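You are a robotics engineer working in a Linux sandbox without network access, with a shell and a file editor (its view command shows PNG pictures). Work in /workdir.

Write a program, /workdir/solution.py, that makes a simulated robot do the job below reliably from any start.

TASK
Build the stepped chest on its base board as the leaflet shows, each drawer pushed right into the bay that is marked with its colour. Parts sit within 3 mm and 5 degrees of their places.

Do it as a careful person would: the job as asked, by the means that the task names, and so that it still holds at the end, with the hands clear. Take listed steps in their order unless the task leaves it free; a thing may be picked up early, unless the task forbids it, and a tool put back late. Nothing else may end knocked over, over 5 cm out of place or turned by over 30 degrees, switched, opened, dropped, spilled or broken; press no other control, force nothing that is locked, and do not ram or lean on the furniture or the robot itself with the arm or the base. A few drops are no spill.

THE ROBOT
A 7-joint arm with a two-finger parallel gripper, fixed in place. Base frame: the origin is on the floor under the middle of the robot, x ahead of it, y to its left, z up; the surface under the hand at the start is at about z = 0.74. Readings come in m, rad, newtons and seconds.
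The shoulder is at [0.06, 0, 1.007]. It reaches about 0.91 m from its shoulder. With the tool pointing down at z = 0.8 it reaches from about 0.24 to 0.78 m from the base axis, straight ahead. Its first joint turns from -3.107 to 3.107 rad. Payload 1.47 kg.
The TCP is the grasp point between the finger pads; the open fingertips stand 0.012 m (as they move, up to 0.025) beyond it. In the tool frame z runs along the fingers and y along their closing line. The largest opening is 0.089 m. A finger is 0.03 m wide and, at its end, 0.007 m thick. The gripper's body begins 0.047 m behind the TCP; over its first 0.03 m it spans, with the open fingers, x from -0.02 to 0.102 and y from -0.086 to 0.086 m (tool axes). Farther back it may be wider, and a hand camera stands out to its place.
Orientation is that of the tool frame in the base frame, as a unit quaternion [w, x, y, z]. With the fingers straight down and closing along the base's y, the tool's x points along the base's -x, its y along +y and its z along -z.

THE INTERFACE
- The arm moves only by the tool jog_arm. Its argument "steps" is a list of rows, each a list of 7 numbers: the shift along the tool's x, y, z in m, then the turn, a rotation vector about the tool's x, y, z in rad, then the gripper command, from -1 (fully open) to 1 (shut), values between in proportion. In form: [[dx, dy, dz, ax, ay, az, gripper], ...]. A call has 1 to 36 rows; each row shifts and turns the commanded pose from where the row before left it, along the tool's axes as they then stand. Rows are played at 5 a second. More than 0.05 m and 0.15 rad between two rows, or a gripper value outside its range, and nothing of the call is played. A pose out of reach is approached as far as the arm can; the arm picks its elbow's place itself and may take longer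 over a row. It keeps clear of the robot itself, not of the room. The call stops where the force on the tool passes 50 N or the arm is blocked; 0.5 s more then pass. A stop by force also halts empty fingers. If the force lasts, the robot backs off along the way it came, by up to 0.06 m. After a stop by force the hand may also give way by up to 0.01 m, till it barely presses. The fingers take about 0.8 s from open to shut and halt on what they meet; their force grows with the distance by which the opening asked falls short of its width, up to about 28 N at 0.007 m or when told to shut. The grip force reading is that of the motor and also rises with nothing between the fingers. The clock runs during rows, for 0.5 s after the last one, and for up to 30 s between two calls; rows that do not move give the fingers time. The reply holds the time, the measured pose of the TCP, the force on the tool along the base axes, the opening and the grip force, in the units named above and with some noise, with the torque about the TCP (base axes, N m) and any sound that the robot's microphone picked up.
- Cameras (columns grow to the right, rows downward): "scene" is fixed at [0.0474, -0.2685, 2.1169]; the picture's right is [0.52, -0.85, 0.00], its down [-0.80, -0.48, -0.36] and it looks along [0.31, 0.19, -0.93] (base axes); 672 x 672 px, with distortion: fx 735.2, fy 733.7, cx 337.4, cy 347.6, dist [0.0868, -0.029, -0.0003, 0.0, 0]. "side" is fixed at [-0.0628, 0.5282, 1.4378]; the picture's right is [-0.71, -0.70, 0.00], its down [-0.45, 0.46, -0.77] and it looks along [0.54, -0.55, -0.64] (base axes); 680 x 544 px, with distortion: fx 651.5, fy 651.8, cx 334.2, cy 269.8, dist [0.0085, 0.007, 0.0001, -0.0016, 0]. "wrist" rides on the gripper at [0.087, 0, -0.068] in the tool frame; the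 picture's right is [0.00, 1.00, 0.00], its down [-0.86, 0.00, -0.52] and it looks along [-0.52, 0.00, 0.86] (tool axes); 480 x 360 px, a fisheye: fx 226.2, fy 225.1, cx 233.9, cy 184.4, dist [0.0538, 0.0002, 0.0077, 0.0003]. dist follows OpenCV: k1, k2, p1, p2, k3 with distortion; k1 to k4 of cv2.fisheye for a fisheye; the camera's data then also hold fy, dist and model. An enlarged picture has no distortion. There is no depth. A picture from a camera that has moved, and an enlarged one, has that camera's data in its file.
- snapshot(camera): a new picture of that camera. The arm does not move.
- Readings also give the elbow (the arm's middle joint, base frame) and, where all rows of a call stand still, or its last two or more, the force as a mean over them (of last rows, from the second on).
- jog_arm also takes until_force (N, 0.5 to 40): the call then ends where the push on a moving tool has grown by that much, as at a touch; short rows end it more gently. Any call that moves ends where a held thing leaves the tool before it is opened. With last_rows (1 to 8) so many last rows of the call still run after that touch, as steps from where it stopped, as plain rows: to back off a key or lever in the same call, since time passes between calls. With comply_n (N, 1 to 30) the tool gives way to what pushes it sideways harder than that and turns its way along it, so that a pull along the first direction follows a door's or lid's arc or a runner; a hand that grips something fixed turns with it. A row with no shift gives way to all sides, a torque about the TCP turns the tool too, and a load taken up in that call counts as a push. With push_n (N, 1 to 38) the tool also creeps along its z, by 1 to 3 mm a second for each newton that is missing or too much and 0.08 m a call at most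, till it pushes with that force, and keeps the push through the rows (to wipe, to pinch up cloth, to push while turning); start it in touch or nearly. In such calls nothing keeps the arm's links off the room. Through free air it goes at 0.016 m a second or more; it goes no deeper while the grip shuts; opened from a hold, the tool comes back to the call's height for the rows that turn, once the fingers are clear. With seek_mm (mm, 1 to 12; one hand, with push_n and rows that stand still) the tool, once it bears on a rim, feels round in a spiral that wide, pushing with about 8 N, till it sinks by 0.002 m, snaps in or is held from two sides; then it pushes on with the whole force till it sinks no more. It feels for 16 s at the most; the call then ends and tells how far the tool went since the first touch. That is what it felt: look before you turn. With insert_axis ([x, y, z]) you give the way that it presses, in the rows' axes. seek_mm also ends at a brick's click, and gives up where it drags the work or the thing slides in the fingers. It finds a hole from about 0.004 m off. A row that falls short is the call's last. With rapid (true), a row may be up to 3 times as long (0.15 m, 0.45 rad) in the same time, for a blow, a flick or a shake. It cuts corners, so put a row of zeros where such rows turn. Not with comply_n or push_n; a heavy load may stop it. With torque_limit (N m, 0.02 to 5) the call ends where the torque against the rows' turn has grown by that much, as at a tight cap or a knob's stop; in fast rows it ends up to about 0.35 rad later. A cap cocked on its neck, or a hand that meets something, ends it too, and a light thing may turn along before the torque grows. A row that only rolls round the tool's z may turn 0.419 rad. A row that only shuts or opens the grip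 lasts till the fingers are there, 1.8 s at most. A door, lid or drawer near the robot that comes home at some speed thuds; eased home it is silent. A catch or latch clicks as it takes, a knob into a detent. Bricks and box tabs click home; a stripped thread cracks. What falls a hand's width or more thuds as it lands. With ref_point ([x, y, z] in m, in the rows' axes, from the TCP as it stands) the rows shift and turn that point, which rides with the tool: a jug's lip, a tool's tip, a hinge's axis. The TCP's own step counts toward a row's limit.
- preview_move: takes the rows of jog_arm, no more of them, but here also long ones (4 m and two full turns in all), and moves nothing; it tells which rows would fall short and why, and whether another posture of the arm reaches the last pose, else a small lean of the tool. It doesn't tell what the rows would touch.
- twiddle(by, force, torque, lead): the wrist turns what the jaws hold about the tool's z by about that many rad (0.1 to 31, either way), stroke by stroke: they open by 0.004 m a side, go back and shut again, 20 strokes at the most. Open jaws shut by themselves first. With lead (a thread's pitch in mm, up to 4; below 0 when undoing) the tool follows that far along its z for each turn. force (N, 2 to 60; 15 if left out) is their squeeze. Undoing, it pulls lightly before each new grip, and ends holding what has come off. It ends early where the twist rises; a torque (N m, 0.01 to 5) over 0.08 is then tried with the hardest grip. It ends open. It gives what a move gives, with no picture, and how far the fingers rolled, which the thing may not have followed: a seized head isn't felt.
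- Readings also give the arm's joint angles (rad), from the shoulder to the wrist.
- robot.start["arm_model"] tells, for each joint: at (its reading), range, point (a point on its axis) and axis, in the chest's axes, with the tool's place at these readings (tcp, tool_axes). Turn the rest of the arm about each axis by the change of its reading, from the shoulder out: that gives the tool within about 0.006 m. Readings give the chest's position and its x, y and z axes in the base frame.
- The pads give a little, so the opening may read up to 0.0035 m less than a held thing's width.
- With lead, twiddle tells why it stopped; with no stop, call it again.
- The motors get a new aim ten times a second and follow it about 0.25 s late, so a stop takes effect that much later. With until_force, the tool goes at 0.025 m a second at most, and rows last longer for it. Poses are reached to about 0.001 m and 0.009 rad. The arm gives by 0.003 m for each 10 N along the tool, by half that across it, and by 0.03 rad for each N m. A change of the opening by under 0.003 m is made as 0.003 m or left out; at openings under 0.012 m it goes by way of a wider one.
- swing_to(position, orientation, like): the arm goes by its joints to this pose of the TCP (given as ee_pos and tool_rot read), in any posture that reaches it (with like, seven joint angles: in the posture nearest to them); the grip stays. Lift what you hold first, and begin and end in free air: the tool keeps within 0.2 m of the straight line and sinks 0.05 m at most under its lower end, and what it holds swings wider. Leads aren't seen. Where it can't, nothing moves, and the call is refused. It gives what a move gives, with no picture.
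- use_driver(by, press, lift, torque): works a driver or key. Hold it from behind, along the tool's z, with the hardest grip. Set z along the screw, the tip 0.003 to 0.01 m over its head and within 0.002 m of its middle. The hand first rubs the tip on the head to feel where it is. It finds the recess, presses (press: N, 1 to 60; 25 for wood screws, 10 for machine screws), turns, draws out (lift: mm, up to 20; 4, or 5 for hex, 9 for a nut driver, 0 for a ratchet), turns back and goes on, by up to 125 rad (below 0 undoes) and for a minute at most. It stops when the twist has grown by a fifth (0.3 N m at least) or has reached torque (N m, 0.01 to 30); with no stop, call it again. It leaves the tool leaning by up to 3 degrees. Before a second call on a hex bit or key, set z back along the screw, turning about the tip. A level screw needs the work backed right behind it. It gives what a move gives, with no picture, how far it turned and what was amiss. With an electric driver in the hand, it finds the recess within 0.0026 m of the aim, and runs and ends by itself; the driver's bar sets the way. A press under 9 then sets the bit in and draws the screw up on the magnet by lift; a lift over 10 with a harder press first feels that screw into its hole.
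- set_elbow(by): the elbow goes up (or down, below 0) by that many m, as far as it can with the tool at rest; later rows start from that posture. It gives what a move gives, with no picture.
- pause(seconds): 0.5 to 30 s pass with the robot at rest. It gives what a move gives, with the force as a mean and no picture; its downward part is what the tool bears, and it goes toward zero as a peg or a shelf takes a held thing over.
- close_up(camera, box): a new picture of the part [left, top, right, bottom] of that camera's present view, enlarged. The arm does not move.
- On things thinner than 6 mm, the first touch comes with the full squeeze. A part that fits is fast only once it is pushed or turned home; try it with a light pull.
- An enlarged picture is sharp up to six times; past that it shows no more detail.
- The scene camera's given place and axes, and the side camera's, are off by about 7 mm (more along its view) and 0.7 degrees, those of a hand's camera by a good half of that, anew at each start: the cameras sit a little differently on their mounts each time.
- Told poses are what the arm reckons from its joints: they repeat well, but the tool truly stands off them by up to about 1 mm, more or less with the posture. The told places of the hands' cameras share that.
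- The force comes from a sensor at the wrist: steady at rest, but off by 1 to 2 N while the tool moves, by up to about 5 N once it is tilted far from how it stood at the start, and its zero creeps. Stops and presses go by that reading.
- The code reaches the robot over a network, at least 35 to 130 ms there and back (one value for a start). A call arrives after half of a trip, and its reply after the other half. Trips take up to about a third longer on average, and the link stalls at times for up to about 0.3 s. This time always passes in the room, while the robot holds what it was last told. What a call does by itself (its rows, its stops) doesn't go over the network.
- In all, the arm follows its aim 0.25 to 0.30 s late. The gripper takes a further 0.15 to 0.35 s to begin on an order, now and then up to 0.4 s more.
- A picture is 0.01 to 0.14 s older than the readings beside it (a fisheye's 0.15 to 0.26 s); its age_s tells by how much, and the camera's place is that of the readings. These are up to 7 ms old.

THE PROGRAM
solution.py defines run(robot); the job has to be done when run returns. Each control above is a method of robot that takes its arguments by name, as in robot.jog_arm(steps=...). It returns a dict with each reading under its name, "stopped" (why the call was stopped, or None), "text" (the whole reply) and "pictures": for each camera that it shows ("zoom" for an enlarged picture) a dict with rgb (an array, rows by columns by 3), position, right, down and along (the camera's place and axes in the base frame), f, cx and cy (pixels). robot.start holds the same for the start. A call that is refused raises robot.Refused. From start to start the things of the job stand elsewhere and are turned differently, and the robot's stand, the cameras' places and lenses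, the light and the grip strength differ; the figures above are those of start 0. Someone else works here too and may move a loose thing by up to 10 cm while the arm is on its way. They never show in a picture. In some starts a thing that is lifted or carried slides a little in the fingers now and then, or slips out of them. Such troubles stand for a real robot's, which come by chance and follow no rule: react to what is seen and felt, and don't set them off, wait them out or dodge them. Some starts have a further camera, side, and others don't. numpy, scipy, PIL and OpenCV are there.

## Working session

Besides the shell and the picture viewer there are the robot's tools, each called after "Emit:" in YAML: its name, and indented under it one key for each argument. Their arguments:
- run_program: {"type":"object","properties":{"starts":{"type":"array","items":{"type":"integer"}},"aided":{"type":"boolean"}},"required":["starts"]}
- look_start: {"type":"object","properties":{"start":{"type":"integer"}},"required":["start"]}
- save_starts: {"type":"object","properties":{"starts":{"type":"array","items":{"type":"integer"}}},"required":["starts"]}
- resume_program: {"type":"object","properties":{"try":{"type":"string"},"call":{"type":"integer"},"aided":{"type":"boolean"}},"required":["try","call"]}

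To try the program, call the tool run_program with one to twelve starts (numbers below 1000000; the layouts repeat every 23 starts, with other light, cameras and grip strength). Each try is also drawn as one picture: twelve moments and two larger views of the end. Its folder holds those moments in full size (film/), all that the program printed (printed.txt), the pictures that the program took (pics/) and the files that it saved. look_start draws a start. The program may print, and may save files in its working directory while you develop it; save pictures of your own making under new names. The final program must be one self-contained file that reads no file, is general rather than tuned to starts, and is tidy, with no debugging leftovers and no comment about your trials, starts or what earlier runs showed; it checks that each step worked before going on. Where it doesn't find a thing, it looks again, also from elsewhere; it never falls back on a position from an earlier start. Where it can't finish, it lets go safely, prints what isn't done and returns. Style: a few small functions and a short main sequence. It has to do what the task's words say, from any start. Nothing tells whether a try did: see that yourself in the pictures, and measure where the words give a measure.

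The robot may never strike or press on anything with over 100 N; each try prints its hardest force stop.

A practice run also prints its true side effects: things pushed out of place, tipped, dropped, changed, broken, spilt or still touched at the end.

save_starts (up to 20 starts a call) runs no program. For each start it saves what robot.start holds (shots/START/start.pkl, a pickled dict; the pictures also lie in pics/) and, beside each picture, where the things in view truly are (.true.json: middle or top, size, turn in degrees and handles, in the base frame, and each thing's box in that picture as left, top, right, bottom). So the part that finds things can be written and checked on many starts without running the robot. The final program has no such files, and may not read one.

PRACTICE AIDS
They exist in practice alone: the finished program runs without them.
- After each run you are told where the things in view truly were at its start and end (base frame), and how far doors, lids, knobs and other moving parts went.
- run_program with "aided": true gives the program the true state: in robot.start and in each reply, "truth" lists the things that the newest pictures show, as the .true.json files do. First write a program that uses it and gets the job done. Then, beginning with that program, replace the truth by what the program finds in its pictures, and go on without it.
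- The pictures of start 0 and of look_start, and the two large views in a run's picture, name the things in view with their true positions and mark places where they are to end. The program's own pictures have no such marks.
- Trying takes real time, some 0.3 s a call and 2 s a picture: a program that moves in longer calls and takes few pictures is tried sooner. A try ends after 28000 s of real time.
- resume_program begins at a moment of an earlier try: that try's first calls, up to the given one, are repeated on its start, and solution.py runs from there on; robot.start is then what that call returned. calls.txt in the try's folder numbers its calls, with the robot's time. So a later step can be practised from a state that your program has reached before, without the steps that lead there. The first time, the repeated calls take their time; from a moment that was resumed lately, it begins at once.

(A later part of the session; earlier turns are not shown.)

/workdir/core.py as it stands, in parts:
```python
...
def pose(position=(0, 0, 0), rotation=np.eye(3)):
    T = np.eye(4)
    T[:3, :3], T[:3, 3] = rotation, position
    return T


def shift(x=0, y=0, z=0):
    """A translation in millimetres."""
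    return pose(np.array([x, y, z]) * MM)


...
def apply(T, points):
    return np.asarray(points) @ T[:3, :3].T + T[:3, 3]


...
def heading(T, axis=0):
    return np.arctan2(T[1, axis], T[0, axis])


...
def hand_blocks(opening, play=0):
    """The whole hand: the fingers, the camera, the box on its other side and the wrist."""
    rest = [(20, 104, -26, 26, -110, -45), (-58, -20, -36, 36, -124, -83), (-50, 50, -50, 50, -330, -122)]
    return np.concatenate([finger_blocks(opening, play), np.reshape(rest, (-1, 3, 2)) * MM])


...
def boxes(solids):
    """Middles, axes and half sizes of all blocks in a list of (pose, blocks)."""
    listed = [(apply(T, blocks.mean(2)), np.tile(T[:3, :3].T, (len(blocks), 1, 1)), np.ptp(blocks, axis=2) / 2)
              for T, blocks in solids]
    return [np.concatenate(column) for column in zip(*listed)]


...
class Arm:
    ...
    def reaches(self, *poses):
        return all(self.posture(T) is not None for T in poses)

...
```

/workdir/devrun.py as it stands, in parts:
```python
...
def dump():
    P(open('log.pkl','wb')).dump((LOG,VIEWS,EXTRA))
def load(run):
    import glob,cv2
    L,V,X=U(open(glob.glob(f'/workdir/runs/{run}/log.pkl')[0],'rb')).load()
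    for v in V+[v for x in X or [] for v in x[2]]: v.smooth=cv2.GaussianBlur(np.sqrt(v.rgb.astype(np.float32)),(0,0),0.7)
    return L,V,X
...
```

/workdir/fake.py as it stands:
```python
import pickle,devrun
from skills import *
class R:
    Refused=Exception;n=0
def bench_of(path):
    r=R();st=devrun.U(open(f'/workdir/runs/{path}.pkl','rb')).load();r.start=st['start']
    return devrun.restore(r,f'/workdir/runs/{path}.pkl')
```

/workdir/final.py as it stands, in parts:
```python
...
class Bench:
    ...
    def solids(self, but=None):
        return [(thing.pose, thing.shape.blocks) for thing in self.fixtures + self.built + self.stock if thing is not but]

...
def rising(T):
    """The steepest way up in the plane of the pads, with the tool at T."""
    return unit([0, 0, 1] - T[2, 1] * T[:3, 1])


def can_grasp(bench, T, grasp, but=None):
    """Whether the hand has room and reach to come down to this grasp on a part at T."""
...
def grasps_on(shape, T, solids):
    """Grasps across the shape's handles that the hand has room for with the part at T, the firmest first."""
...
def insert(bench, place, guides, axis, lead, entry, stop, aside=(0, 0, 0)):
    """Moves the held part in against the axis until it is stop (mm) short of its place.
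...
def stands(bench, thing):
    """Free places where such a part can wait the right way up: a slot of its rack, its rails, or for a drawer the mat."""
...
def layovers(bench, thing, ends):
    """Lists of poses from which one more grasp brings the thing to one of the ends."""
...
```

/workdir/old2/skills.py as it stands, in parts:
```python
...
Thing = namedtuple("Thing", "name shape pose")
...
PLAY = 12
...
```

View /workdir/runs/055_start41/film.png

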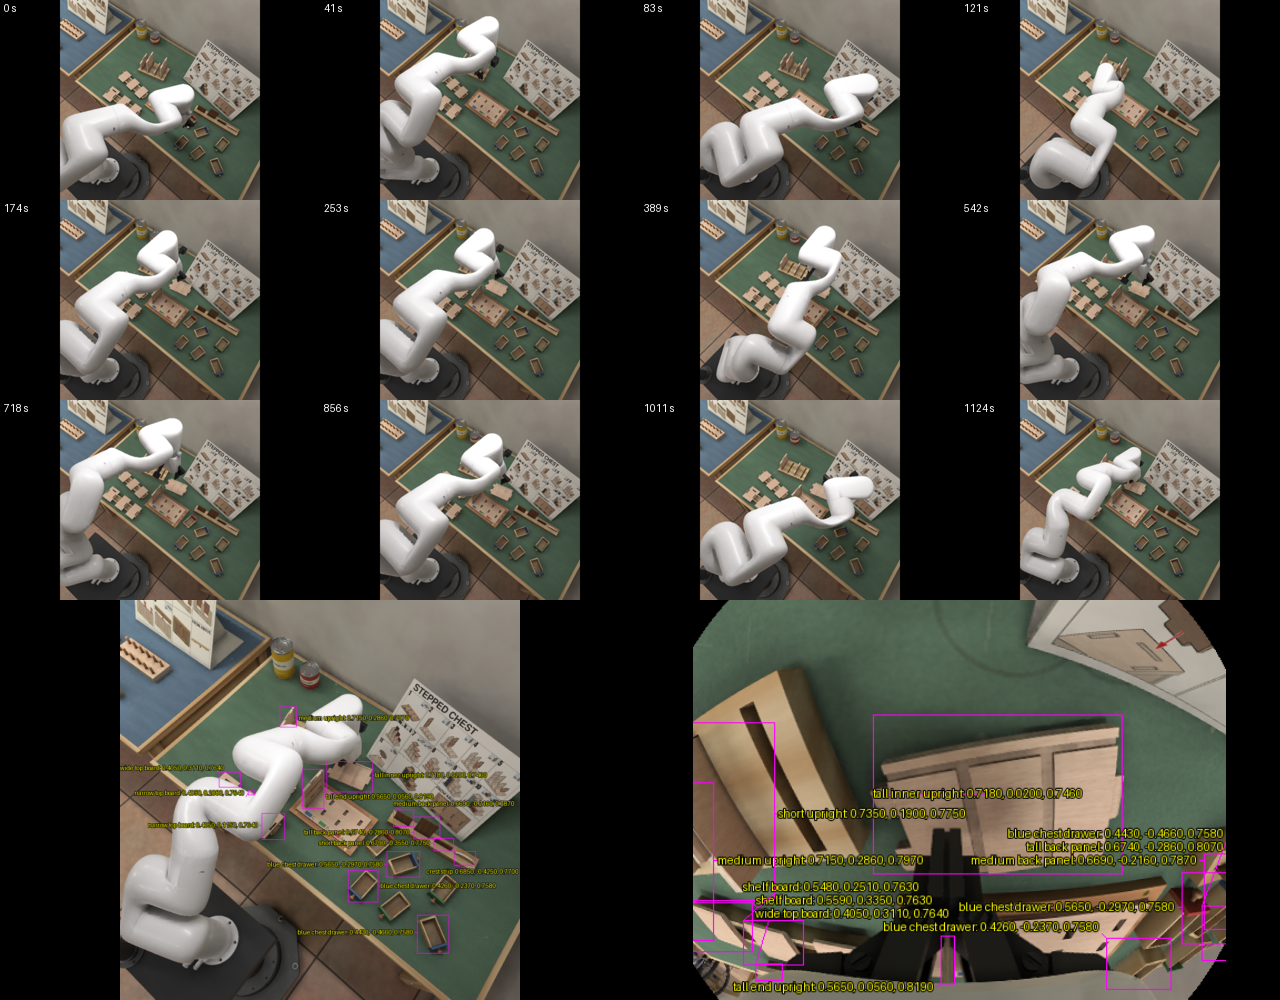

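```bash
cd /workdir; sed -n '/DROPPED/,$p' runs/055_start42/dbg.txt | cut -c1-900; sed -n '/DROPPED/,$p' runs/055_start45/dbg.txt | cut -c1-900
```

```text
!! medium back panel: DROPPED @174 w0.0 [ 77.  78. 118.] hunt1 0.91 exam 0.90 0.91 0.90 0.90 0.90 0.90 [74. 63. 16.] [-0.0, -0.57, -0.82] 
  restage w4 lean 0.61 0.01 to [213.  92.  29.] [-0.  0. -1.] @207 medium ba 0.97 c9h60 held 0.90 < [ 0.4 -0.6 -0. ] tilt 0 0.0 > 
    G [-0.4  0.1  0.1] held 0.85 < [ 0.9 -0.9 -0. ] tilt 1 0.0 > SLOT [-1. -1. 24.] aim [-1.6 -0.6] exam 0.67 0.66 0.66 0.66 0.87 0.49 [211.  92.  29.] [-0.0, 0.0, -1.0] medium ba 0.89 c19h0 held 0.93 < [ 0.6 -0.8 -0.5] tilt 0 0.3 > held 0.85 < [ 0.6 -0.4 -0.3] tilt 0 0.0 > ok 0.67 0.5  cp6@271 v57
short bac 0.88 c20h0 
!! short back panel: DROPPED @284 w0.0 [315.  88.  84.] hunt2 0.74 exam 0.77 0.94 0.77 0.94 0.77 0.78 [327.  50. -16.] [0.01, -1.0, -0.01] flat 0.94 
  restage w52 lean nan 0.00 to [ 140. -130.  -16.] [ 0. -1.  0.] @317 short bac 0.81 c15h20 held 0.90 < [ 0.7 -0.1 -0.5] tilt 90 89.8 > room -1.7 held 0.92 < [ 0.4  0.1 -0.4] tilt 90 89.8 > left 1.7 [0. 0. 1.] exam 0.89 0.81 0.89 0.81 0.89 0.89 [ 140. -130.  -15.] [-0.02, -1.0, 0.01] flat 0.89 
  restage w52 lean 1.00 0.57 to [353.  92.  17.] [-0.  0.  1.] @354 short bac 0.64 c17h40 held 0.91 < [ 0.2 -0.  -0.7] tilt 0 0.0 > 
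    G [ 0. -0. -0.] room -1.1 held 0.89 < [ 0.5  0.4 -0.6] tilt 0 0.0 > SLOT [ 0.  0. 13.] aim [-0.7 -0.2] exam 0.86 0.87 0.87 0.87 0.55 0.88 [353.  92.  17.] [0.0, -0.0, 1.0] short bac 0.79 c20h0 held 0.93 < [ 0.7 -0.5 -0.3] tilt 0 0.0 > held 0.91 < [ 0.5 -0.9 -0.4] tilt 0 0.0 > ok 0.91 0.3  cp7@415 v85
cpu 111
!! medium back panel: DROPPED @200 w0.0 [ 88.  80. 118.] hunt1 0.75 exam 0.90 0.84 0.89 0.85 0.59 0.52 [86. 80. 22.] [-0.0, 0.0, 1.0] flat 0.91 medium ba 0.97 c13h0 held 0.88 < [-0.2  0.6 -0.9] tilt 0 0.0 > held 0.96 < [-0.5  0.7 -1.4] tilt 0 0.0 > ok 0.96 0.6  cp6@255 v54
short bac 0.87 carry high held 0.76 < [-0.4  0.6 -0.6] tilt 0 0.0 > held 0.81 < [-0.2  0.3 -0.7] tilt 0 0.0 > ok 0.83 0.5  cp7@291 v59
cpu 77
```

```bash
cd /workdir; cat > t67.py <<'E'
from fake import *
import time
np.set_printoptions(precision=2)
b=bench_of('055_start41/cpx')
name='tall inner upright';shape=UPRIGHTS[name]
for t in b.fixtures+b.built+b.stock: print(t.name,(apply(inv(b.chest)@t.pose,t.shape.middle)*1e3).round(),round(heading(inv(b.chest)@t.pose),2))
L,V,X_=devrun.load('055_start41')
T=[e['T'] for e in L if e['shape'] is shape and e['who']!='fitted'][-1]
print(inv(b.chest)@T)
print('spots',[(apply(inv(b.chest),s)[:2]*1e3).round().tolist() for s in b.spots])
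pickle.dump(T,open('/tmp/T41.pkl','wb'))
th=Thing(name,shape,T);b.stock.insert(0,th)
t=time.time();H=grasps_on(shape,T,b.solids(th));print(len(H),time.time()-t)
ends=list(islice(stands(b,th),8));print(len(ends))
for h in H:
    P=T@h.pose
    print(round(h.width),(h.pose[:3,3]*1e3).round(),h.pose[:3,2],'cam',h.pose[:3,0],can_grasp(b,T,h,th),b.arm.reaches(P),[int(can_grasp(b,E,h,th)) for E in ends])
E
python3 t67.py
```

```text
table [  0.   0. -68.] -0.0
base board [ 0. -6. -9.] -0.0
underlay [  0.  -6. -12.] -0.0
leaflet [184. 324.  59.] -0.19
holder [-243. -161.   -8.] -0.0
holder [-281.  -17.   -8.] -0.12
holder [-245.  165.   -6.] 0.21
holder [291. 112.  -4.] 0.08
tall end upright [-85.   0.  61.] -0.0
middle bay drawer [394.  -2.   0.] -0.11
left bay drawer [268.  -0.   0.] 2.56
left bay drawer [ 437. -122.    0.] 0.95
left bay drawer [ 207. -139.    0.] -0.1
right bay drawer [174.  12.   0.] 2.97
middle bay drawer [ 310. -131.    0.] -0.28
wide top board [-342. -161.    6.] -0.0
narrow top board [-238. -160.    6.] -0.01
narrow top board [-145. -160.    6.] 0.0
shelf board [-366.   -7.    5.] -0.12
shelf board [-197.  -27.    5.] 3.02
shelf board [-281.  -17.    5.] -0.12
medium upright [-317.  150.   38.] 0.21
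short upright [-221.  171.   16.] 0.21
tall back panel [256. 109.  49.] 0.08
medium back panel [186. 103.  29.] 0.08
short back panel [326. 117.  17.] 0.08
crest strip [395. 120.  12.] 0.08
[[ 0.   -0.2   0.98 -0.08]
 [ 0.    0.98  0.2   0.14]
 [-1.   -0.    0.   -0.01]
 [ 0.    0.    0.    1.  ]]
spots [[-60.0, -170.0], [-20.0, -170.0], [20.0, -170.0], [60.0, -170.0], [100.0, -170.0], [380.0, -170.0], [-420.0, -90.0], [-180.0, 70.0], [-420.0, 110.0], [-420.0, 150.0], [-60.0, 150.0], [-20.0, 150.0], [20.0, 150.0], [60.0, 150.0], [100.0, 150.0], [394.0, -2.0], [268.0, -0.0], [437.0, -122.0], [207.0, -139.0], [174.0, 12.0], [310.0, -132.0]]
241 0.5456521511077881
4
20 [-19. -22. -17.] [ 1.  0. -0.] cam [-0.  0. -1.] False True [0, 0, 0, 0]
20 [-17. -22. -17.] [ 1.  0. -0.] cam [-0.  0. -1.] False True [0, 0, 0, 0]
20 [-19. -22. -17.] [ 1.  0. -0.] cam [0. 0. 1.] False True [0, 0, 0, 0]
20 [-17. -22. -17.] [ 1.  0. -0.] cam [0. 0. 1.] False True [0, 0, 0, 0]
20 [-19.  22. -17.] [ 1.  0. -0.] cam [-0.  0. -1.] True True [0, 0, 0, 0]
20 [-17.  22. -17.] [ 1.  0. -0.] cam [-0.  0. -1.] True True [0, 0, 0, 0]
20 [-19.  22. -17.] [ 1.  0. -0.] cam [0. 0. 1.] True True [0, 0, 0, 0]
20 [-17.  22. -17.] [ 1.  0. -0.] cam [0. 0. 1.] True True [0, 0, 0, 0]
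20 [-21. -22. -20.] [0.98 0.   0.2 ] cam [-0.2   0.    0.98] False True [0, 0, 0, 0]
20 [-21.  22. -20.] [0.98 0.   0.2 ] cam [-0.2   0.    0.98] True True [0, 0, 0, 0]
20 [-21. -22. -20.] [0.98 0.   0.2 ] cam [ 0.2   0.   -0.98] False True [0, 0, 0, 0]
20 [-19. -22. -14.] [ 0.98  0.   -0.2 ] cam [-0.2   0.   -0.98] False True [0, 0, 0, 0]
20 [-19. -22. -14.] [ 0.98  0.   -0.2 ] cam [0.2  0.   0.98] False True [0, 0, 0, 0]
20 [-19.  22. -14.] [ 0.98  0.   -0.2 ] cam [-0.2   0.   -0.98] True True [0, 0, 0, 0]
20 [-19.  22. -14.] [ 0.98  0.   -0.2 ] cam [0.2  0.   0.98] True True [0, 0, 0, 0]
20 [-22. -22. -14.] [ 0.98  0.   -0.2 ] cam [-0.2   0.   -0.98] False True [0, 0, 0, 0]
20 [-22. -22. -14.] [ 0.98  0.   -0.2 ] cam [0.2  0.   0.98] False True [0, 0, 0, 0]
20 [-22.  22. -14.] [ 0.98  0.   -0.2 ] cam [-0.2   0.   -0.98] True True [0, 0, 0, 0]
20 [-22.  22. -14.] [ 0.98  0.   -0.2 ] cam [0.2  0.   0.98] True True [0, 0, 0, 0]
20 [-21. -22. -11.] [ 0.92  0.   -0.39] cam [0.39 0.   0.92] True True [0, 0, 0, 0]
20 [-21.  22. -11.] [ 0.92  0.   -0.39] cam [0.39 0.   0.92] True True [0, 0, 0, 0]
20 [-21. -22. -11.] [ 0.92  0.   -0.39] cam [-0.39  0.   -0.92] True True [0, 0, 0, 0]
20 [-21.  22. -11.] [ 0.92  0.   -0.39] cam [-0.39  0.   -0.92] True True [0, 0, 0, 0]
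20 [-24. -22.  -9.] [ 0.92  0.   -0.39] cam [-0.39  0.   -0.92] False True [0, 0, 0, 0]
20 [-24. -22.  -9.] [ 0.92  0.   -0.39] cam [0.39 0.   0.92] False True [0, 0, 0, 0]
20 [-24.  22.  -9.] [ 0.92  0.   -0.39] cam [-0.39  0.   -0.92] True True [0, 0, 0, 0]
20 [-24.  22.  -9.] [ 0.92  0.   -0.39] cam [0.39 0.   0.92] True True [0, 0, 0, 0]
20 [-19. -22. -20.] [ 1.  0. -0.] cam [-0.  0. -1.] False True [0, 0, 0, 0]
20 [-17. -22. -20.] [ 1.  0. -0.] cam [-0.  0. -1.] False True [0, 0, 0, 0]
20 [-19. -22. -20.] [ 1.  0. -0.] cam [0. 0. 1.] False True [0, 0, 0, 0]
20 [-17. -22. -20.] [ 1.  0. -0.] cam [0. 0. 1.] False True [0, 0, 0, 0]
20 [-19.  22. -20.] [ 1.  0. -0.] cam [-0.  0. -1.] True True [0, 0, 0, 0]
20 [-17.  22. -20.] [ 1.  0. -0.] cam [-0.  0. -1.] True True [0, 0, 0, 0]
20 [-19.  22. -20.] [ 1.  0. -0.] cam [0. 0. 1.] True True [0, 0, 0, 0]
20 [-17.  22. -20.] [ 1.  0. -0.] cam [0. 0. 1.] True True [0, 0, 0, 0]
20 [-20. -22. -22.] [0.98 0.   0.2 ] cam [-0.2   0.    0.98] False True [0, 0, 0, 0]
20 [-20.  22. -22.] [0.98 0.   0.2 ] cam [-0.2   0.    0.98] True True [0, 0, 0, 0]
20 [-20. -22. -22.] [0.98 0.   0.2 ] cam [ 0.2   0.   -0.98] False True [0, 0, 0, 0]
20 [-20. -22. -20.] [0.7  0.   0.72] cam [-0.72  0.    0.7 ] False True [0, 0, 0, 0]
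20 [-22. -22. -18.] [0.7  0.   0.72] cam [-0.72  0.    0.7 ] False True [0, 0, 0, 0]
20 [-22. -22. -16.] [ 0.98  0.   -0.2 ] cam [-0.2   0.   -0.98] False True [0, 0, 0, 0]
20 [-19. -22. -17.] [ 0.98  0.   -0.2 ] cam [-0.2   0.   -0.98] False True [0, 0, 0, 0]
20 [-22.  22. -16.] [ 0.98  0.   -0.2 ] cam [-0.2   0.   -0.98] True True [0, 0, 0, 0]
20 [-19.  22. -17.] [ 0.98  0.   -0.2 ] cam [-0.2   0.   -0.98] True True [0, 0, 0, 0]
20 [-22. -22. -16.] [ 0.98  0.   -0.2 ] cam [0.2  0.   0.98] False True [0, 0, 0, 0]
20 [-19. -22. -17.] [ 0.98  0.   -0.2 ] cam [0.2  0.   0.98] False True [0, 0, 0, 0]
20 [-22.  22. -16.] [ 0.98  0.   -0.2 ] cam [0.2  0.   0.98] True True [0, 0, 0, 0]
20 [-19.  22. -17.] [ 0.98  0.   -0.2 ] cam [0.2  0.   0.98] True True [0, 0, 0, 0]
20 [-21. -22. -20.] [0.54 0.   0.84] cam [-0.84  0.    0.54] False True [0, 0, 0, 0]
20 [-21. -22. -13.] [ 0.92  0.   -0.39] cam [-0.39  0.   -0.92] True True [0, 0, 0, 0]
20 [-21.  22. -13.] [ 0.92  0.   -0.39] cam [-0.39  0.   -0.92] True True [0, 0, 0, 0]
20 [-21. -22. -13.] [ 0.92  0.   -0.39] cam [0.39 0.   0.92] True True [0, 0, 0, 0]
20 [-21.  22. -13.] [ 0.92  0.   -0.39] cam [0.39 0.   0.92] True True [0, 0, 0, 0]
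20 [-25. -22. -14.] [0.83 0.   0.56] cam [ 0.56  0.   -0.83] False True [0, 0, 0, 0]
20 [-24. -22. -16.] [0.83 0.   0.56] cam [ 0.56  0.   -0.83] False True [0, 0, 0, 0]
20 [-23. -22. -18.] [0.83 0.   0.56] cam [ 0.56  0.   -0.83] False True [0, 0, 0, 0]
20 [-21. -22. -20.] [0.83 0.   0.56] cam [ 0.56  0.   -0.83] False True [0, 0, 0, 0]
20 [-21. -22. -20.] [0.83 0.   0.56] cam [-0.56  0.    0.83] False True [0, 0, 0, 0]
20 [-23. -22. -18.] [0.83 0.   0.56] cam [-0.56  0.    0.83] False True [0, 0, 0, 0]
20 [-24. -22. -16.] [0.83 0.   0.56] cam [-0.56  0.    0.83] False True [0, 0, 0, 0]
20 [-25. -22. -14.] [0.83 0.   0.56] cam [-0.56  0.    0.83] False True [0, 0, 0, 0]
20 [-21.  22. -20.] [0.83 0.   0.56] cam [-0.56  0.    0.83] True True [0, 0, 0, 0]
20 [-23.  22. -18.] [0.83 0.   0.56] cam [-0.56  0.    0.83] True True [0, 0, 0, 0]
20 [-24.  22. -16.] [0.83 0.   0.56] cam [-0.56  0.    0.83] True True [0, 0, 0, 0]
20 [-25.  22. -14.] [0.83 0.   0.56] cam [-0.56  0.    0.83] True True [0, 0, 0, 0]
20 [-24. -22. -17.] [0.7  0.   0.72] cam [-0.72  0.    0.7 ] False True [0, 0, 0, 0]
20 [-19. -22. -22.] [ 1.  0. -0.] cam [-0.  0. -1.] False True [0, 0, 0, 0]
20 [-17. -22. -22.] [ 1.  0. -0.] cam [-0.  0. -1.] False True [0, 0, 0, 0]
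20 [-19. -22. -22.] [ 1.  0. -0.] cam [0. 0. 1.] False True [0, 0, 0, 0]
20 [-17. -22. -22.] [ 1.  0. -0.] cam [0. 0. 1.] False True [0, 0, 0, 0]
20 [-19.  22. -22.] [ 1.  0. -0.] cam [-0.  0. -1.] True True [0, 0, 0, 0]
20 [-17.  22. -22.] [ 1.  0. -0.] cam [-0.  0. -1.] True True [0, 0, 0, 0]
20 [-19.  22. -22.] [ 1.  0. -0.] cam [0. 0. 1.] True True [0, 0, 0, 0]
20 [-17.  22. -22.] [ 1.  0. -0.] cam [0. 0. 1.] True True [0, 0, 0, 0]
20 [-21. -22. -10.] [ 0.83  0.   -0.56] cam [-0.56  0.   -0.83] True True [0, 0, 0, 0]
20 [-21.  22. -10.] [ 0.83  0.   -0.56] cam [-0.56  0.   -0.83] True True [0, 0, 0, 0]
20 [-24. -22. -12.] [ 0.92  0.   -0.39] cam [0.39 0.   0.92] False True [0, 0, 0, 0]
20 [-24.  22. -12.] [ 0.92  0.   -0.39] cam [0.39 0.   0.92] True True [0, 0, 0, 0]
20 [-24. -22. -12.] [ 0.92  0.   -0.39] cam [-0.39  0.   -0.92] False True [0, 0, 0, 0]
20 [-24.  22. -12.] [ 0.92  0.   -0.39] cam [-0.39  0.   -0.92] True True [0, 0, 0, 0]
20 [-20. -22.  -7.] [ 0.7   0.   -0.72] cam [-0.72  0.   -0.7 ] True True [0, 0, 0, 0]
20 [-20.  22.  -7.] [ 0.7   0.   -0.72] cam [-0.72  0.   -0.7 ] True True [0, 0, 0, 0]
20 [-23. -22. -19.] [0.54 0.   0.84] cam [-0.84  0.    0.54] False True [0, 0, 0, 0]
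20 [-27. -22. -12.] [0.83 0.   0.56] cam [ 0.56  0.   -0.83] False True [0, 0, 0, 0]
20 [-27. -22. -12.] [0.83 0.   0.56] cam [-0.56  0.    0.83] False True [0, 0, 0, 0]
20 [-27.  22. -12.] [0.83 0.   0.56] cam [-0.56  0.    0.83] True True [0, 0, 0, 0]
20 [-19. -22. -25.] [0.98 0.   0.2 ] cam [-0.2   0.    0.98] False True [0, 0, 0, 0]
20 [-19.  22. -25.] [0.98 0.   0.2 ] cam [-0.2   0.    0.98] True True [0, 0, 0, 0]
20 [-19. -22. -25.] [0.98 0.   0.2 ] cam [ 0.2   0.   -0.98] False True [0, 0, 0, 0]
20 [-25. -22.  -7.] [ 0.83  0.   -0.56] cam [-0.56  0.   -0.83] True True [0, 0, 0, 0]
20 [-25.  22.  -7.] [ 0.83  0.   -0.56] cam [-0.56  0.   -0.83] True True [0, 0, 0, 0]
20 [-22. -22. -19.] [ 0.98  0.   -0.2 ] cam [-0.2   0.   -0.98] False True [0, 0, 0, 0]
20 [-19. -22. -19.] [ 0.98  0.   -0.2 ] cam [-0.2   0.   -0.98] False True [0, 0, 0, 0]
20 [-22.  22. -19.] [ 0.98  0.   -0.2 ] cam [-0.2   0.   -0.98] True True [0, 0, 0, 0]
20 [-19.  22. -19.] [ 0.98  0.   -0.2 ] cam [-0.2   0.   -0.98] True True [0, 0, 0, 0]
20 [-22. -22. -19.] [ 0.98  0.   -0.2 ] cam [0.2  0.   0.98] False True [0, 0, 0, 0]
20 [-19. -22. -19.] [ 0.98  0.   -0.2 ] cam [0.2  0.   0.98] False True [0, 0, 0, 0]
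20 [-22.  22. -19.] [ 0.98  0.   -0.2 ] cam [0.2  0.   0.98] True True [0, 0, 0, 0]
20 [-19.  22. -19.] [ 0.98  0.   -0.2 ] cam [0.2  0.   0.98] True True [0, 0, 0, 0]
20 [-22. -22. -23.] [0.92 0.   0.39] cam [-0.39  0.    0.92] False True [0, 0, 0, 0]
20 [-23. -22. -21.] [0.92 0.   0.39] cam [-0.39  0.    0.92] False True [0, 0, 0, 0]
20 [-24. -22. -19.] [0.92 0.   0.39] cam [-0.39  0.    0.92] False True [0, 0, 0, 0]
20 [-25. -22. -17.] [0.92 0.   0.39] cam [-0.39  0.    0.92] False True [0, 0, 0, 0]
20 [-26. -22. -14.] [0.92 0.   0.39] cam [-0.39  0.    0.92] False True [0, 0, 0, 0]
20 [-27. -22. -12.] [0.92 0.   0.39] cam [-0.39  0.    0.92] False True [0, 0, 0, 0]
20 [-28. -22. -10.] [0.92 0.   0.39] cam [-0.39  0.    0.92] False True [0, 0, 0, 0]
20 [-22.  22. -23.] [0.92 0.   0.39] cam [-0.39  0.    0.92] True True [0, 0, 0, 0]
20 [-23.  22. -21.] [0.92 0.   0.39] cam [-0.39  0.    0.92] True True [0, 0, 0, 0]
20 [-24.  22. -19.] [0.92 0.   0.39] cam [-0.39  0.    0.92] True True [0, 0, 0, 0]
20 [-25.  22. -17.] [0.92 0.   0.39] cam [-0.39  0.    0.92] True True [0, 0, 0, 0]
20 [-26.  22. -14.] [0.92 0.   0.39] cam [-0.39  0.    0.92] True True [0, 0, 0, 0]
20 [-27.  22. -12.] [0.92 0.   0.39] cam [-0.39  0.    0.92] True True [0, 0, 0, 0]
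20 [-28.  22. -10.] [0.92 0.   0.39] cam [-0.39  0.    0.92] True True [0, 0, 0, 0]
20 [-28. -22. -10.] [0.92 0.   0.39] cam [ 0.39  0.   -0.92] False True [0, 0, 0, 0]
20 [-27. -22. -12.] [0.92 0.   0.39] cam [ 0.39  0.   -0.92] False True [0, 0, 0, 0]
20 [-26. -22. -14.] [0.92 0.   0.39] cam [ 0.39  0.   -0.92] False True [0, 0, 0, 0]
20 [-25. -22. -17.] [0.92 0.   0.39] cam [ 0.39  0.   -0.92] False True [0, 0, 0, 0]
20 [-24. -22. -19.] [0.92 0.   0.39] cam [ 0.39  0.   -0.92] False True [0, 0, 0, 0]
20 [-23. -22. -21.] [0.92 0.   0.39] cam [ 0.39  0.   -0.92] False True [0, 0, 0, 0]
20 [-22. -22. -23.] [0.92 0.   0.39] cam [ 0.39  0.   -0.92] False True [0, 0, 0, 0]
20 [-26. -22. -15.] [0.7  0.   0.72] cam [-0.72  0.    0.7 ] False True [0, 0, 0, 0]
20 [-21. -22. -25.] [0.92 0.   0.39] cam [-0.39  0.    0.92] False True [0, 0, 0, 0]
20 [-21.  22. -25.] [0.92 0.   0.39] cam [-0.39  0.    0.92] True True [0, 0, 0, 0]
20 [-21. -22. -25.] [0.92 0.   0.39] cam [ 0.39  0.   -0.92] False True [0, 0, 0, 0]
20 [-25. -22.  -1.] [ 0.7   0.   -0.72] cam [-0.72  0.   -0.7 ] True True [0, 0, 0, 0]
20 [-25.  22.  -1.] [ 0.7   0.   -0.72] cam [-0.72  0.   -0.7 ] True True [0, 0, 0, 0]
20 [-29. -22.  -7.] [0.92 0.   0.39] cam [-0.39  0.    0.92] False True [0, 0, 0, 0]
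20 [-29.  22.  -7.] [0.92 0.   0.39] cam [-0.39  0.    0.92] True True [0, 0, 0, 0]
20 [-29. -22.  -7.] [0.92 0.   0.39] cam [ 0.39  0.   -0.92] False True [0, 0, 0, 0]
30 [-17.   0. 142.] [ 1.  0. -0.] cam [-0.  0. -1.] True True [0, 0, 0, 0]
30 [-17.   0. 142.] [ 1.  0. -0.] cam [-0.  0. -1.] True True [0, 0, 0, 0]
30 [-17.   0. 142.] [ 1.  0. -0.] cam [0. 0. 1.] True True [0, 0, 0, 0]
30 [-17.   0. 142.] [ 1.  0. -0.] cam [0. 0. 1.] True True [0, 0, 0, 0]
20 [-20. -22. -23.] [0.7  0.   0.72] cam [-0.72  0.    0.7 ] False True [0, 0, 0, 0]
20 [-24. -22. -15.] [ 0.92  0.   -0.39] cam [-0.39  0.   -0.92] False True [0, 0, 0, 0]
20 [-21. -22. -16.] [ 0.92  0.   -0.39] cam [-0.39  0.   -0.92] False True [0, 0, 0, 0]
20 [-24.  22. -15.] [ 0.92  0.   -0.39] cam [-0.39  0.   -0.92] True True [0, 0, 0, 0]
20 [-21.  22. -16.] [ 0.92  0.   -0.39] cam [-0.39  0.   -0.92] True True [0, 0, 0, 0]
20 [-24. -22. -15.] [ 0.92  0.   -0.39] cam [0.39 0.   0.92] False True [0, 0, 0, 0]
20 [-21. -22. -16.] [ 0.92  0.   -0.39] cam [0.39 0.   0.92] False True [0, 0, 0, 0]
20 [-24.  22. -15.] [ 0.92  0.   -0.39] cam [0.39 0.   0.92] True True [0, 0, 0, 0]
20 [-21.  22. -16.] [ 0.92  0.   -0.39] cam [0.39 0.   0.92] True True [0, 0, 0, 0]
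20 [-25. -22. -17.] [0.54 0.   0.84] cam [-0.84  0.    0.54] False True [0, 0, 0, 0]
20 [-27. -22.  -6.] [ 0.83  0.   -0.56] cam [0.56 0.   0.83] True True [0, 0, 0, 0]
20 [-27.  22.  -6.] [ 0.83  0.   -0.56] cam [0.56 0.   0.83] True True [0, 0, 0, 0]
20 [-28. -22. -10.] [0.83 0.   0.56] cam [ 0.56  0.   -0.83] False True [0, 0, 0, 0]
20 [-28. -22. -10.] [0.83 0.   0.56] cam [-0.56  0.    0.83] False True [0, 0, 0, 0]
20 [-28.  22. -10.] [0.83 0.   0.56] cam [-0.56  0.    0.83] True True [0, 0, 0, 0]
30 [-19.   0. 146.] [ 0.98  0.   -0.2 ] cam [-0.2   0.   -0.98] True True [0, 0, 0, 0]
30 [-19.   0. 146.] [ 0.98  0.   -0.2 ] cam [0.2  0.   0.98] True True [0, 0, 0, 0]
20 [-19. -22. -27.] [0.98 0.   0.2 ] cam [-0.2   0.    0.98] False True [0, 0, 0, 0]
20 [-19.  22. -27.] [0.98 0.   0.2 ] cam [-0.2   0.    0.98] True True [0, 0, 0, 0]
20 [-19. -22. -27.] [0.98 0.   0.2 ] cam [ 0.2   0.   -0.98] False True [0, 0, 0, 0]
20 [-21. -22. -24.] [0.83 0.   0.56] cam [-0.56  0.    0.83] False True [0, 0, 0, 0]
20 [-21.  22. -24.] [0.83 0.   0.56] cam [-0.56  0.    0.83] True True [0, 0, 0, 0]
20 [-21. -22. -24.] [0.83 0.   0.56] cam [ 0.56  0.   -0.83] False True [0, 0, 0, 0]
20 [-27. -22. -19.] [0.98 0.   0.2 ] cam [-0.2   0.    0.98] False True [0, 0, 0, 0]
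20 [-27. -22. -16.] [0.98 0.   0.2 ] cam [-0.2   0.    0.98] False True [0, 0, 0, 0]
20 [-28. -22. -14.] [0.98 0.   0.2 ] cam [-0.2   0.    0.98] False True [0, 0, 0, 0]
20 [-28. -22. -12.] [0.98 0.   0.2 ] cam [-0.2   0.    0.98] False True [0, 0, 0, 0]
20 [-29. -22.  -9.] [0.98 0.   0.2 ] cam [-0.2   0.    0.98] False True [0, 0, 0, 0]
20 [-29. -22.  -7.] [0.98 0.   0.2 ] cam [-0.2   0.    0.98] False True [0, 0, 0, 0]
20 [-29. -22.  -5.] [0.98 0.   0.2 ] cam [-0.2   0.    0.98] False True [0, 0, 0, 0]
20 [-27.  22. -19.] [0.98 0.   0.2 ] cam [-0.2   0.    0.98] True True [0, 0, 0, 0]
20 [-27.  22. -16.] [0.98 0.   0.2 ] cam [-0.2   0.    0.98] True True [0, 0, 0, 0]
20 [-28.  22. -14.] [0.98 0.   0.2 ] cam [-0.2   0.    0.98] True True [0, 0, 0, 0]
20 [-28.  22. -12.] [0.98 0.   0.2 ] cam [-0.2   0.    0.98] True True [0, 0, 0, 0]
20 [-29.  22.  -9.] [0.98 0.   0.2 ] cam [-0.2   0.    0.98] True True [0, 0, 0, 0]
20 [-29.  22.  -7.] [0.98 0.   0.2 ] cam [-0.2   0.    0.98] True True [0, 0, 0, 0]
20 [-29.  22.  -5.] [0.98 0.   0.2 ] cam [-0.2   0.    0.98] True True [0, 0, 0, 0]
20 [-29. -22.  -5.] [0.98 0.   0.2 ] cam [ 0.2   0.   -0.98] False True [0, 0, 0, 0]
20 [-29. -22.  -7.] [0.98 0.   0.2 ] cam [ 0.2   0.   -0.98] False True [0, 0, 0, 0]
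20 [-29. -22.  -9.] [0.98 0.   0.2 ] cam [ 0.2   0.   -0.98] False True [0, 0, 0, 0]
20 [-28. -22. -12.] [0.98 0.   0.2 ] cam [ 0.2   0.   -0.98] False True [0, 0, 0, 0]
20 [-28. -22. -14.] [0.98 0.   0.2 ] cam [ 0.2   0.   -0.98] False True [0, 0, 0, 0]
20 [-27. -22. -16.] [0.98 0.   0.2 ] cam [ 0.2   0.   -0.98] False True [0, 0, 0, 0]
20 [-27. -22. -19.] [0.98 0.   0.2 ] cam [ 0.2   0.   -0.98] False True [0, 0, 0, 0]
20 [-29.  22.  -5.] [0.98 0.   0.2 ] cam [ 0.2   0.   -0.98] True True [0, 0, 0, 0]
20 [-29.  22.  -7.] [0.98 0.   0.2 ] cam [ 0.2   0.   -0.98] True True [0, 0, 0, 0]
20 [-29.  22.  -9.] [0.98 0.   0.2 ] cam [ 0.2   0.   -0.98] True True [0, 0, 0, 0]
20 [-28.  22. -12.] [0.98 0.   0.2 ] cam [ 0.2   0.   -0.98] True True [0, 0, 0, 0]
20 [-28.  22. -14.] [0.98 0.   0.2 ] cam [ 0.2   0.   -0.98] True True [0, 0, 0, 0]
20 [-30. -22.  -2.] [0.98 0.   0.2 ] cam [-0.2   0.    0.98] False True [0, 0, 0, 0]
20 [-30.  22.  -2.] [0.98 0.   0.2 ] cam [-0.2   0.    0.98] True True [0, 0, 0, 0]
20 [-30. -22.  -2.] [0.98 0.   0.2 ] cam [ 0.2   0.   -0.98] False True [0, 0, 0, 0]
20 [-30.  22.  -2.] [0.98 0.   0.2 ] cam [ 0.2   0.   -0.98] True True [0, 0, 0, 0]
20 [-30. -22.  -5.] [0.92 0.   0.39] cam [ 0.39  0.   -0.92] False True [0, 0, 0, 0]
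20 [-30. -22.  -5.] [0.92 0.   0.39] cam [-0.39  0.    0.92] False True [0, 0, 0, 0]
20 [-30.  22.  -5.] [0.92 0.   0.39] cam [-0.39  0.    0.92] True True [0, 0, 0, 0]
30 [-17.   0. 144.] [ 1.  0. -0.] cam [-0.  0. -1.] True True [0, 0, 0, 0]
30 [-17.   0. 144.] [ 1.  0. -0.] cam [-0.  0. -1.] True True [0, 0, 0, 0]
30 [-17.   0. 144.] [ 1.  0. -0.] cam [0. 0. 1.] True True [0, 0, 0, 0]
30 [-17.   0. 144.] [ 1.  0. -0.] cam [0. 0. 1.] True True [0, 0, 0, 0]
20 [-25. -22. -10.] [ 0.83  0.   -0.56] cam [-0.56  0.   -0.83] True True [0, 0, 0, 0]
20 [-21. -22. -13.] [ 0.83  0.   -0.56] cam [-0.56  0.   -0.83] True True [0, 0, 0, 0]
20 [-25.  22. -10.] [ 0.83  0.   -0.56] cam [-0.56  0.   -0.83] True True [0, 0, 0, 0]
20 [-21.  22. -13.] [ 0.83  0.   -0.56] cam [-0.56  0.   -0.83] True True [0, 0, 0, 0]
20 [-25. -22.   1.] [ 0.54  0.   -0.84] cam [-0.84  0.   -0.54] True True [0, 0, 0, 0]
20 [-18. -22.  -9.] [ 0.54  0.   -0.84] cam [-0.84  0.   -0.54] True True [0, 0, 0, 0]
20 [-25.  22.   1.] [ 0.54  0.   -0.84] cam [-0.84  0.   -0.54] False False [0, 0, 0, 0]
20 [-18.  22.  -9.] [ 0.54  0.   -0.84] cam [-0.84  0.   -0.54] False False [0, 0, 0, 0]
20 [-28. -22. -13.] [0.7  0.   0.72] cam [-0.72  0.    0.7 ] False True [0, 0, 0, 0]
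20 [-28.  22. -13.] [0.7  0.   0.72] cam [-0.72  0.    0.7 ] True True [0, 0, 0, 0]
30 [-19.   0. 140.] [0.98 0.   0.2 ] cam [-0.2   0.    0.98] True True [0, 0, 0, 0]
30 [-20.   0. 140.] [0.98 0.   0.2 ] cam [-0.2   0.    0.98] True True [0, 0, 0, 0]
30 [-19.   0. 140.] [0.98 0.   0.2 ] cam [ 0.2   0.   -0.98] True True [0, 0, 0, 0]
30 [-20.   0. 140.] [0.98 0.   0.2 ] cam [ 0.2   0.   -0.98] True True [0, 0, 0, 0]
20 [-27. -22.  -9.] [ 0.83  0.   -0.56] cam [0.56 0.   0.83] True True [0, 0, 0, 0]
20 [-27.  22.  -9.] [ 0.83  0.   -0.56] cam [0.56 0.   0.83] True True [0, 0, 0, 0]
20 [-21. -22. -28.] [0.92 0.   0.39] cam [ 0.39  0.   -0.92] False True [0, 0, 0, 0]
20 [-21. -22. -28.] [0.92 0.   0.39] cam [-0.39  0.    0.92] False True [0, 0, 0, 0]
20 [-21.  22. -28.] [0.92 0.   0.39] cam [-0.39  0.    0.92] True True [0, 0, 0, 0]
30 [-19.   0. 148.] [ 0.98  0.   -0.2 ] cam [-0.2   0.   -0.98] True True [0, 0, 0, 0]
30 [-19.   0. 148.] [ 0.98  0.   -0.2 ] cam [0.2  0.   0.98] True True [0, 0, 0, 0]
20 [-20. -22. -10.] [ 0.7   0.   -0.72] cam [-0.72  0.   -0.7 ] True True [0, 0, 0, 0]
20 [-25. -22.  -5.] [ 0.7   0.   -0.72] cam [-0.72  0.   -0.7 ] True True [0, 0, 0, 0]
20 [-20.  22. -10.] [ 0.7   0.   -0.72] cam [-0.72  0.   -0.7 ] True True [0, 0, 0, 0]
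20 [-25.  22.  -5.] [ 0.7   0.   -0.72] cam [-0.72  0.   -0.7 ] True True [0, 0, 0, 0]
30 [-22.   0. 136.] [0.92 0.   0.39] cam [-0.39  0.    0.92] True True [0, 0, 0, 0]
30 [-21.   0. 137.] [0.92 0.   0.39] cam [-0.39  0.    0.92] True True [0, 0, 0, 0]
30 [-22.   0. 136.] [0.92 0.   0.39] cam [ 0.39  0.   -0.92] True True [0, 0, 0, 0]
30 [-21.   0. 137.] [0.92 0.   0.39] cam [ 0.39  0.   -0.92] True True [0, 0, 0, 0]
20 [-30. -22.  -8.] [0.83 0.   0.56] cam [ 0.56  0.   -0.83] False True [0, 0, 0, 0]
20 [-30. -22.  -8.] [0.83 0.   0.56] cam [-0.56  0.    0.83] False True [0, 0, 0, 0]
20 [-30.  22.  -8.] [0.83 0.   0.56] cam [-0.56  0.    0.83] True True [0, 0, 0, 0]
20 [-27. -22. -16.] [0.54 0.   0.84] cam [-0.84  0.    0.54] False True [0, 0, 0, 0]
20 [-31. -22.  -3.] [0.92 0.   0.39] cam [ 0.39  0.   -0.92] False True [0, 0, 0, 0]
20 [-31. -22.  -3.] [0.92 0.   0.39] cam [-0.39  0.    0.92] False True [0, 0, 0, 0]
20 [-31.  22.  -3.] [0.92 0.   0.39] cam [ 0.39  0.   -0.92] True True [0, 0, 0, 0]
20 [-31.  22.  -3.] [0.92 0.   0.39] cam [-0.39  0.    0.92] True True [0, 0, 0, 0]
20 [-20. -22. -27.] [0.7  0.   0.72] cam [-0.72  0.    0.7 ] True True [0, 0, 0, 0]
30 [-25.   0. 141.] [ 0.7   0.   -0.72] cam [-0.72  0.   -0.7 ] False False [0, 0, 0, 0]
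20 [-21. -22. -27.] [0.83 0.   0.56] cam [-0.56  0.    0.83] False True [0, 0, 0, 0]
20 [-21.  22. -27.] [0.83 0.   0.56] cam [-0.56  0.    0.83] True True [0, 0, 0, 0]
20 [-21. -22. -27.] [0.83 0.   0.56] cam [ 0.56  0.   -0.83] False True [0, 0, 0, 0]
30 [-27.   0. 139.] [ 0.7   0.   -0.72] cam [-0.72  0.   -0.7 ] False False [0, 0, 0, 0]
20 [-29. -22. -11.] [0.7  0.   0.72] cam [-0.72  0.    0.7 ] False True [0, 0, 0, 0]
20 [-29.  22. -11.] [0.7  0.   0.72] cam [-0.72  0.    0.7 ] True True [0, 0, 0, 0]
20 [-21. -22. -31.] [0.92 0.   0.39] cam [ 0.39  0.   -0.92] False True [0, 0, 0, 0]
20 [-21. -22. -31.] [0.92 0.   0.39] cam [-0.39  0.    0.92] False True [0, 0, 0, 0]
20 [-21.  22. -31.] [0.92 0.   0.39] cam [-0.39  0.    0.92] True True [0, 0, 0, 0]
```

```bash
cd /workdir; cat > t67.py <<'E'
from fake import *
import time
np.set_printoptions(precision=2)
b=bench_of('055_start41/cpx')
name='tall inner upright';shape=UPRIGHTS[name]
T=pickle.load(open('/tmp/T41.pkl','rb'))
th=Thing(name,shape,T);b.stock.insert(0,th)
H=[h for h in grasps_on(shape,T,b.solids(th)) if h.width>25 and h.pose[2,2]<-.3]
ends=list(islice(stands(b,th),8))
for h in H:
    print((h.pose[:3,3]*1e3).round(),h.pose[:3,2],h.pose[:3,0])
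    for E in [T]+ends:
        P=E@h.pose
        print('    ',P[:3,3],P[:3,2],round(gap(boxes([(P,hand_blocks(h.width,PLAY))]),boxes(b.solids(th))),1),b.arm.reaches(P),b.arm.reaches(shift(*rising(P)*50)@P),can_grasp(b,E,h,th))
print([len(l) for l in layovers(b,th,ends)])
E
python3 t67.py | head -40
```

```text
[-25.   0. 141.] [ 0.7   0.   -0.72] [-0.72  0.   -0.7 ]
     [ 0.73 -0.09  0.77] [-0.14  0.7  -0.7 ] 1.1 False False False
     [0.72 0.26 0.9 ] [ 0.15 -0.68 -0.72] 20.0 False False False
     [0.73 0.21 0.9 ] [-0.15  0.68 -0.72] 20.0 True False False
     [0.74 0.17 0.9 ] [ 0.15 -0.68 -0.72] 19.9 False False False
     [0.75 0.11 0.9 ] [-0.15  0.68 -0.72] 20.0 False False False
[-27.   0. 139.] [ 0.7   0.   -0.72] [-0.72  0.   -0.7 ]
     [ 0.73 -0.09  0.77] [-0.14  0.7  -0.7 ] 2.2 False False False
     [0.72 0.27 0.9 ] [ 0.15 -0.68 -0.72] 20.0 False False False
     [0.73 0.21 0.9 ] [-0.15  0.68 -0.72] 20.0 True False False
     [0.74 0.17 0.9 ] [ 0.15 -0.68 -0.72] 17.8 False False False
     [0.75 0.11 0.9 ] [-0.15  0.68 -0.72] 20.0 False False False
[]
```

```bash
cd /workdir; ls runs/*/cp0.pkl | sed 's/runs.//;s/.cp0.pkl//' | awk -F_start '$1+0>=33{print $0, $2%23}' | tr '\n' ';'; echo; ls runs/*/cp20.pkl | sed 's/runs.//;s/.cp20.pkl//' | tr '\n' ' '; grep -l plan_restage t*.py
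```

```text
033_start10 10;033_start23 0;033_start27 4;033_start28 5;033_start29 6;033_start7 7;037_start47 1;037_start49 3;037_start54 8;037_start56 10;039_start31 8;040_start31 8;040_start48 2;040_start54 8;040_start57 11;044_start16 16;048_start22 22;048_start39 16;049_start39 16;049_start42 19;055_start41 18;055_start42 19;055_start45 22;
025_start4 026_start1 026_start3 027_start0 028_start11 028_start2 028_start8 028_start9 033_start23 033_start27 033_start28 033_start29 033_start7 040_start31 040_start48 040_start54 040_start57 045_start16 046_start16 049_start39 049_start42 t20.py
```

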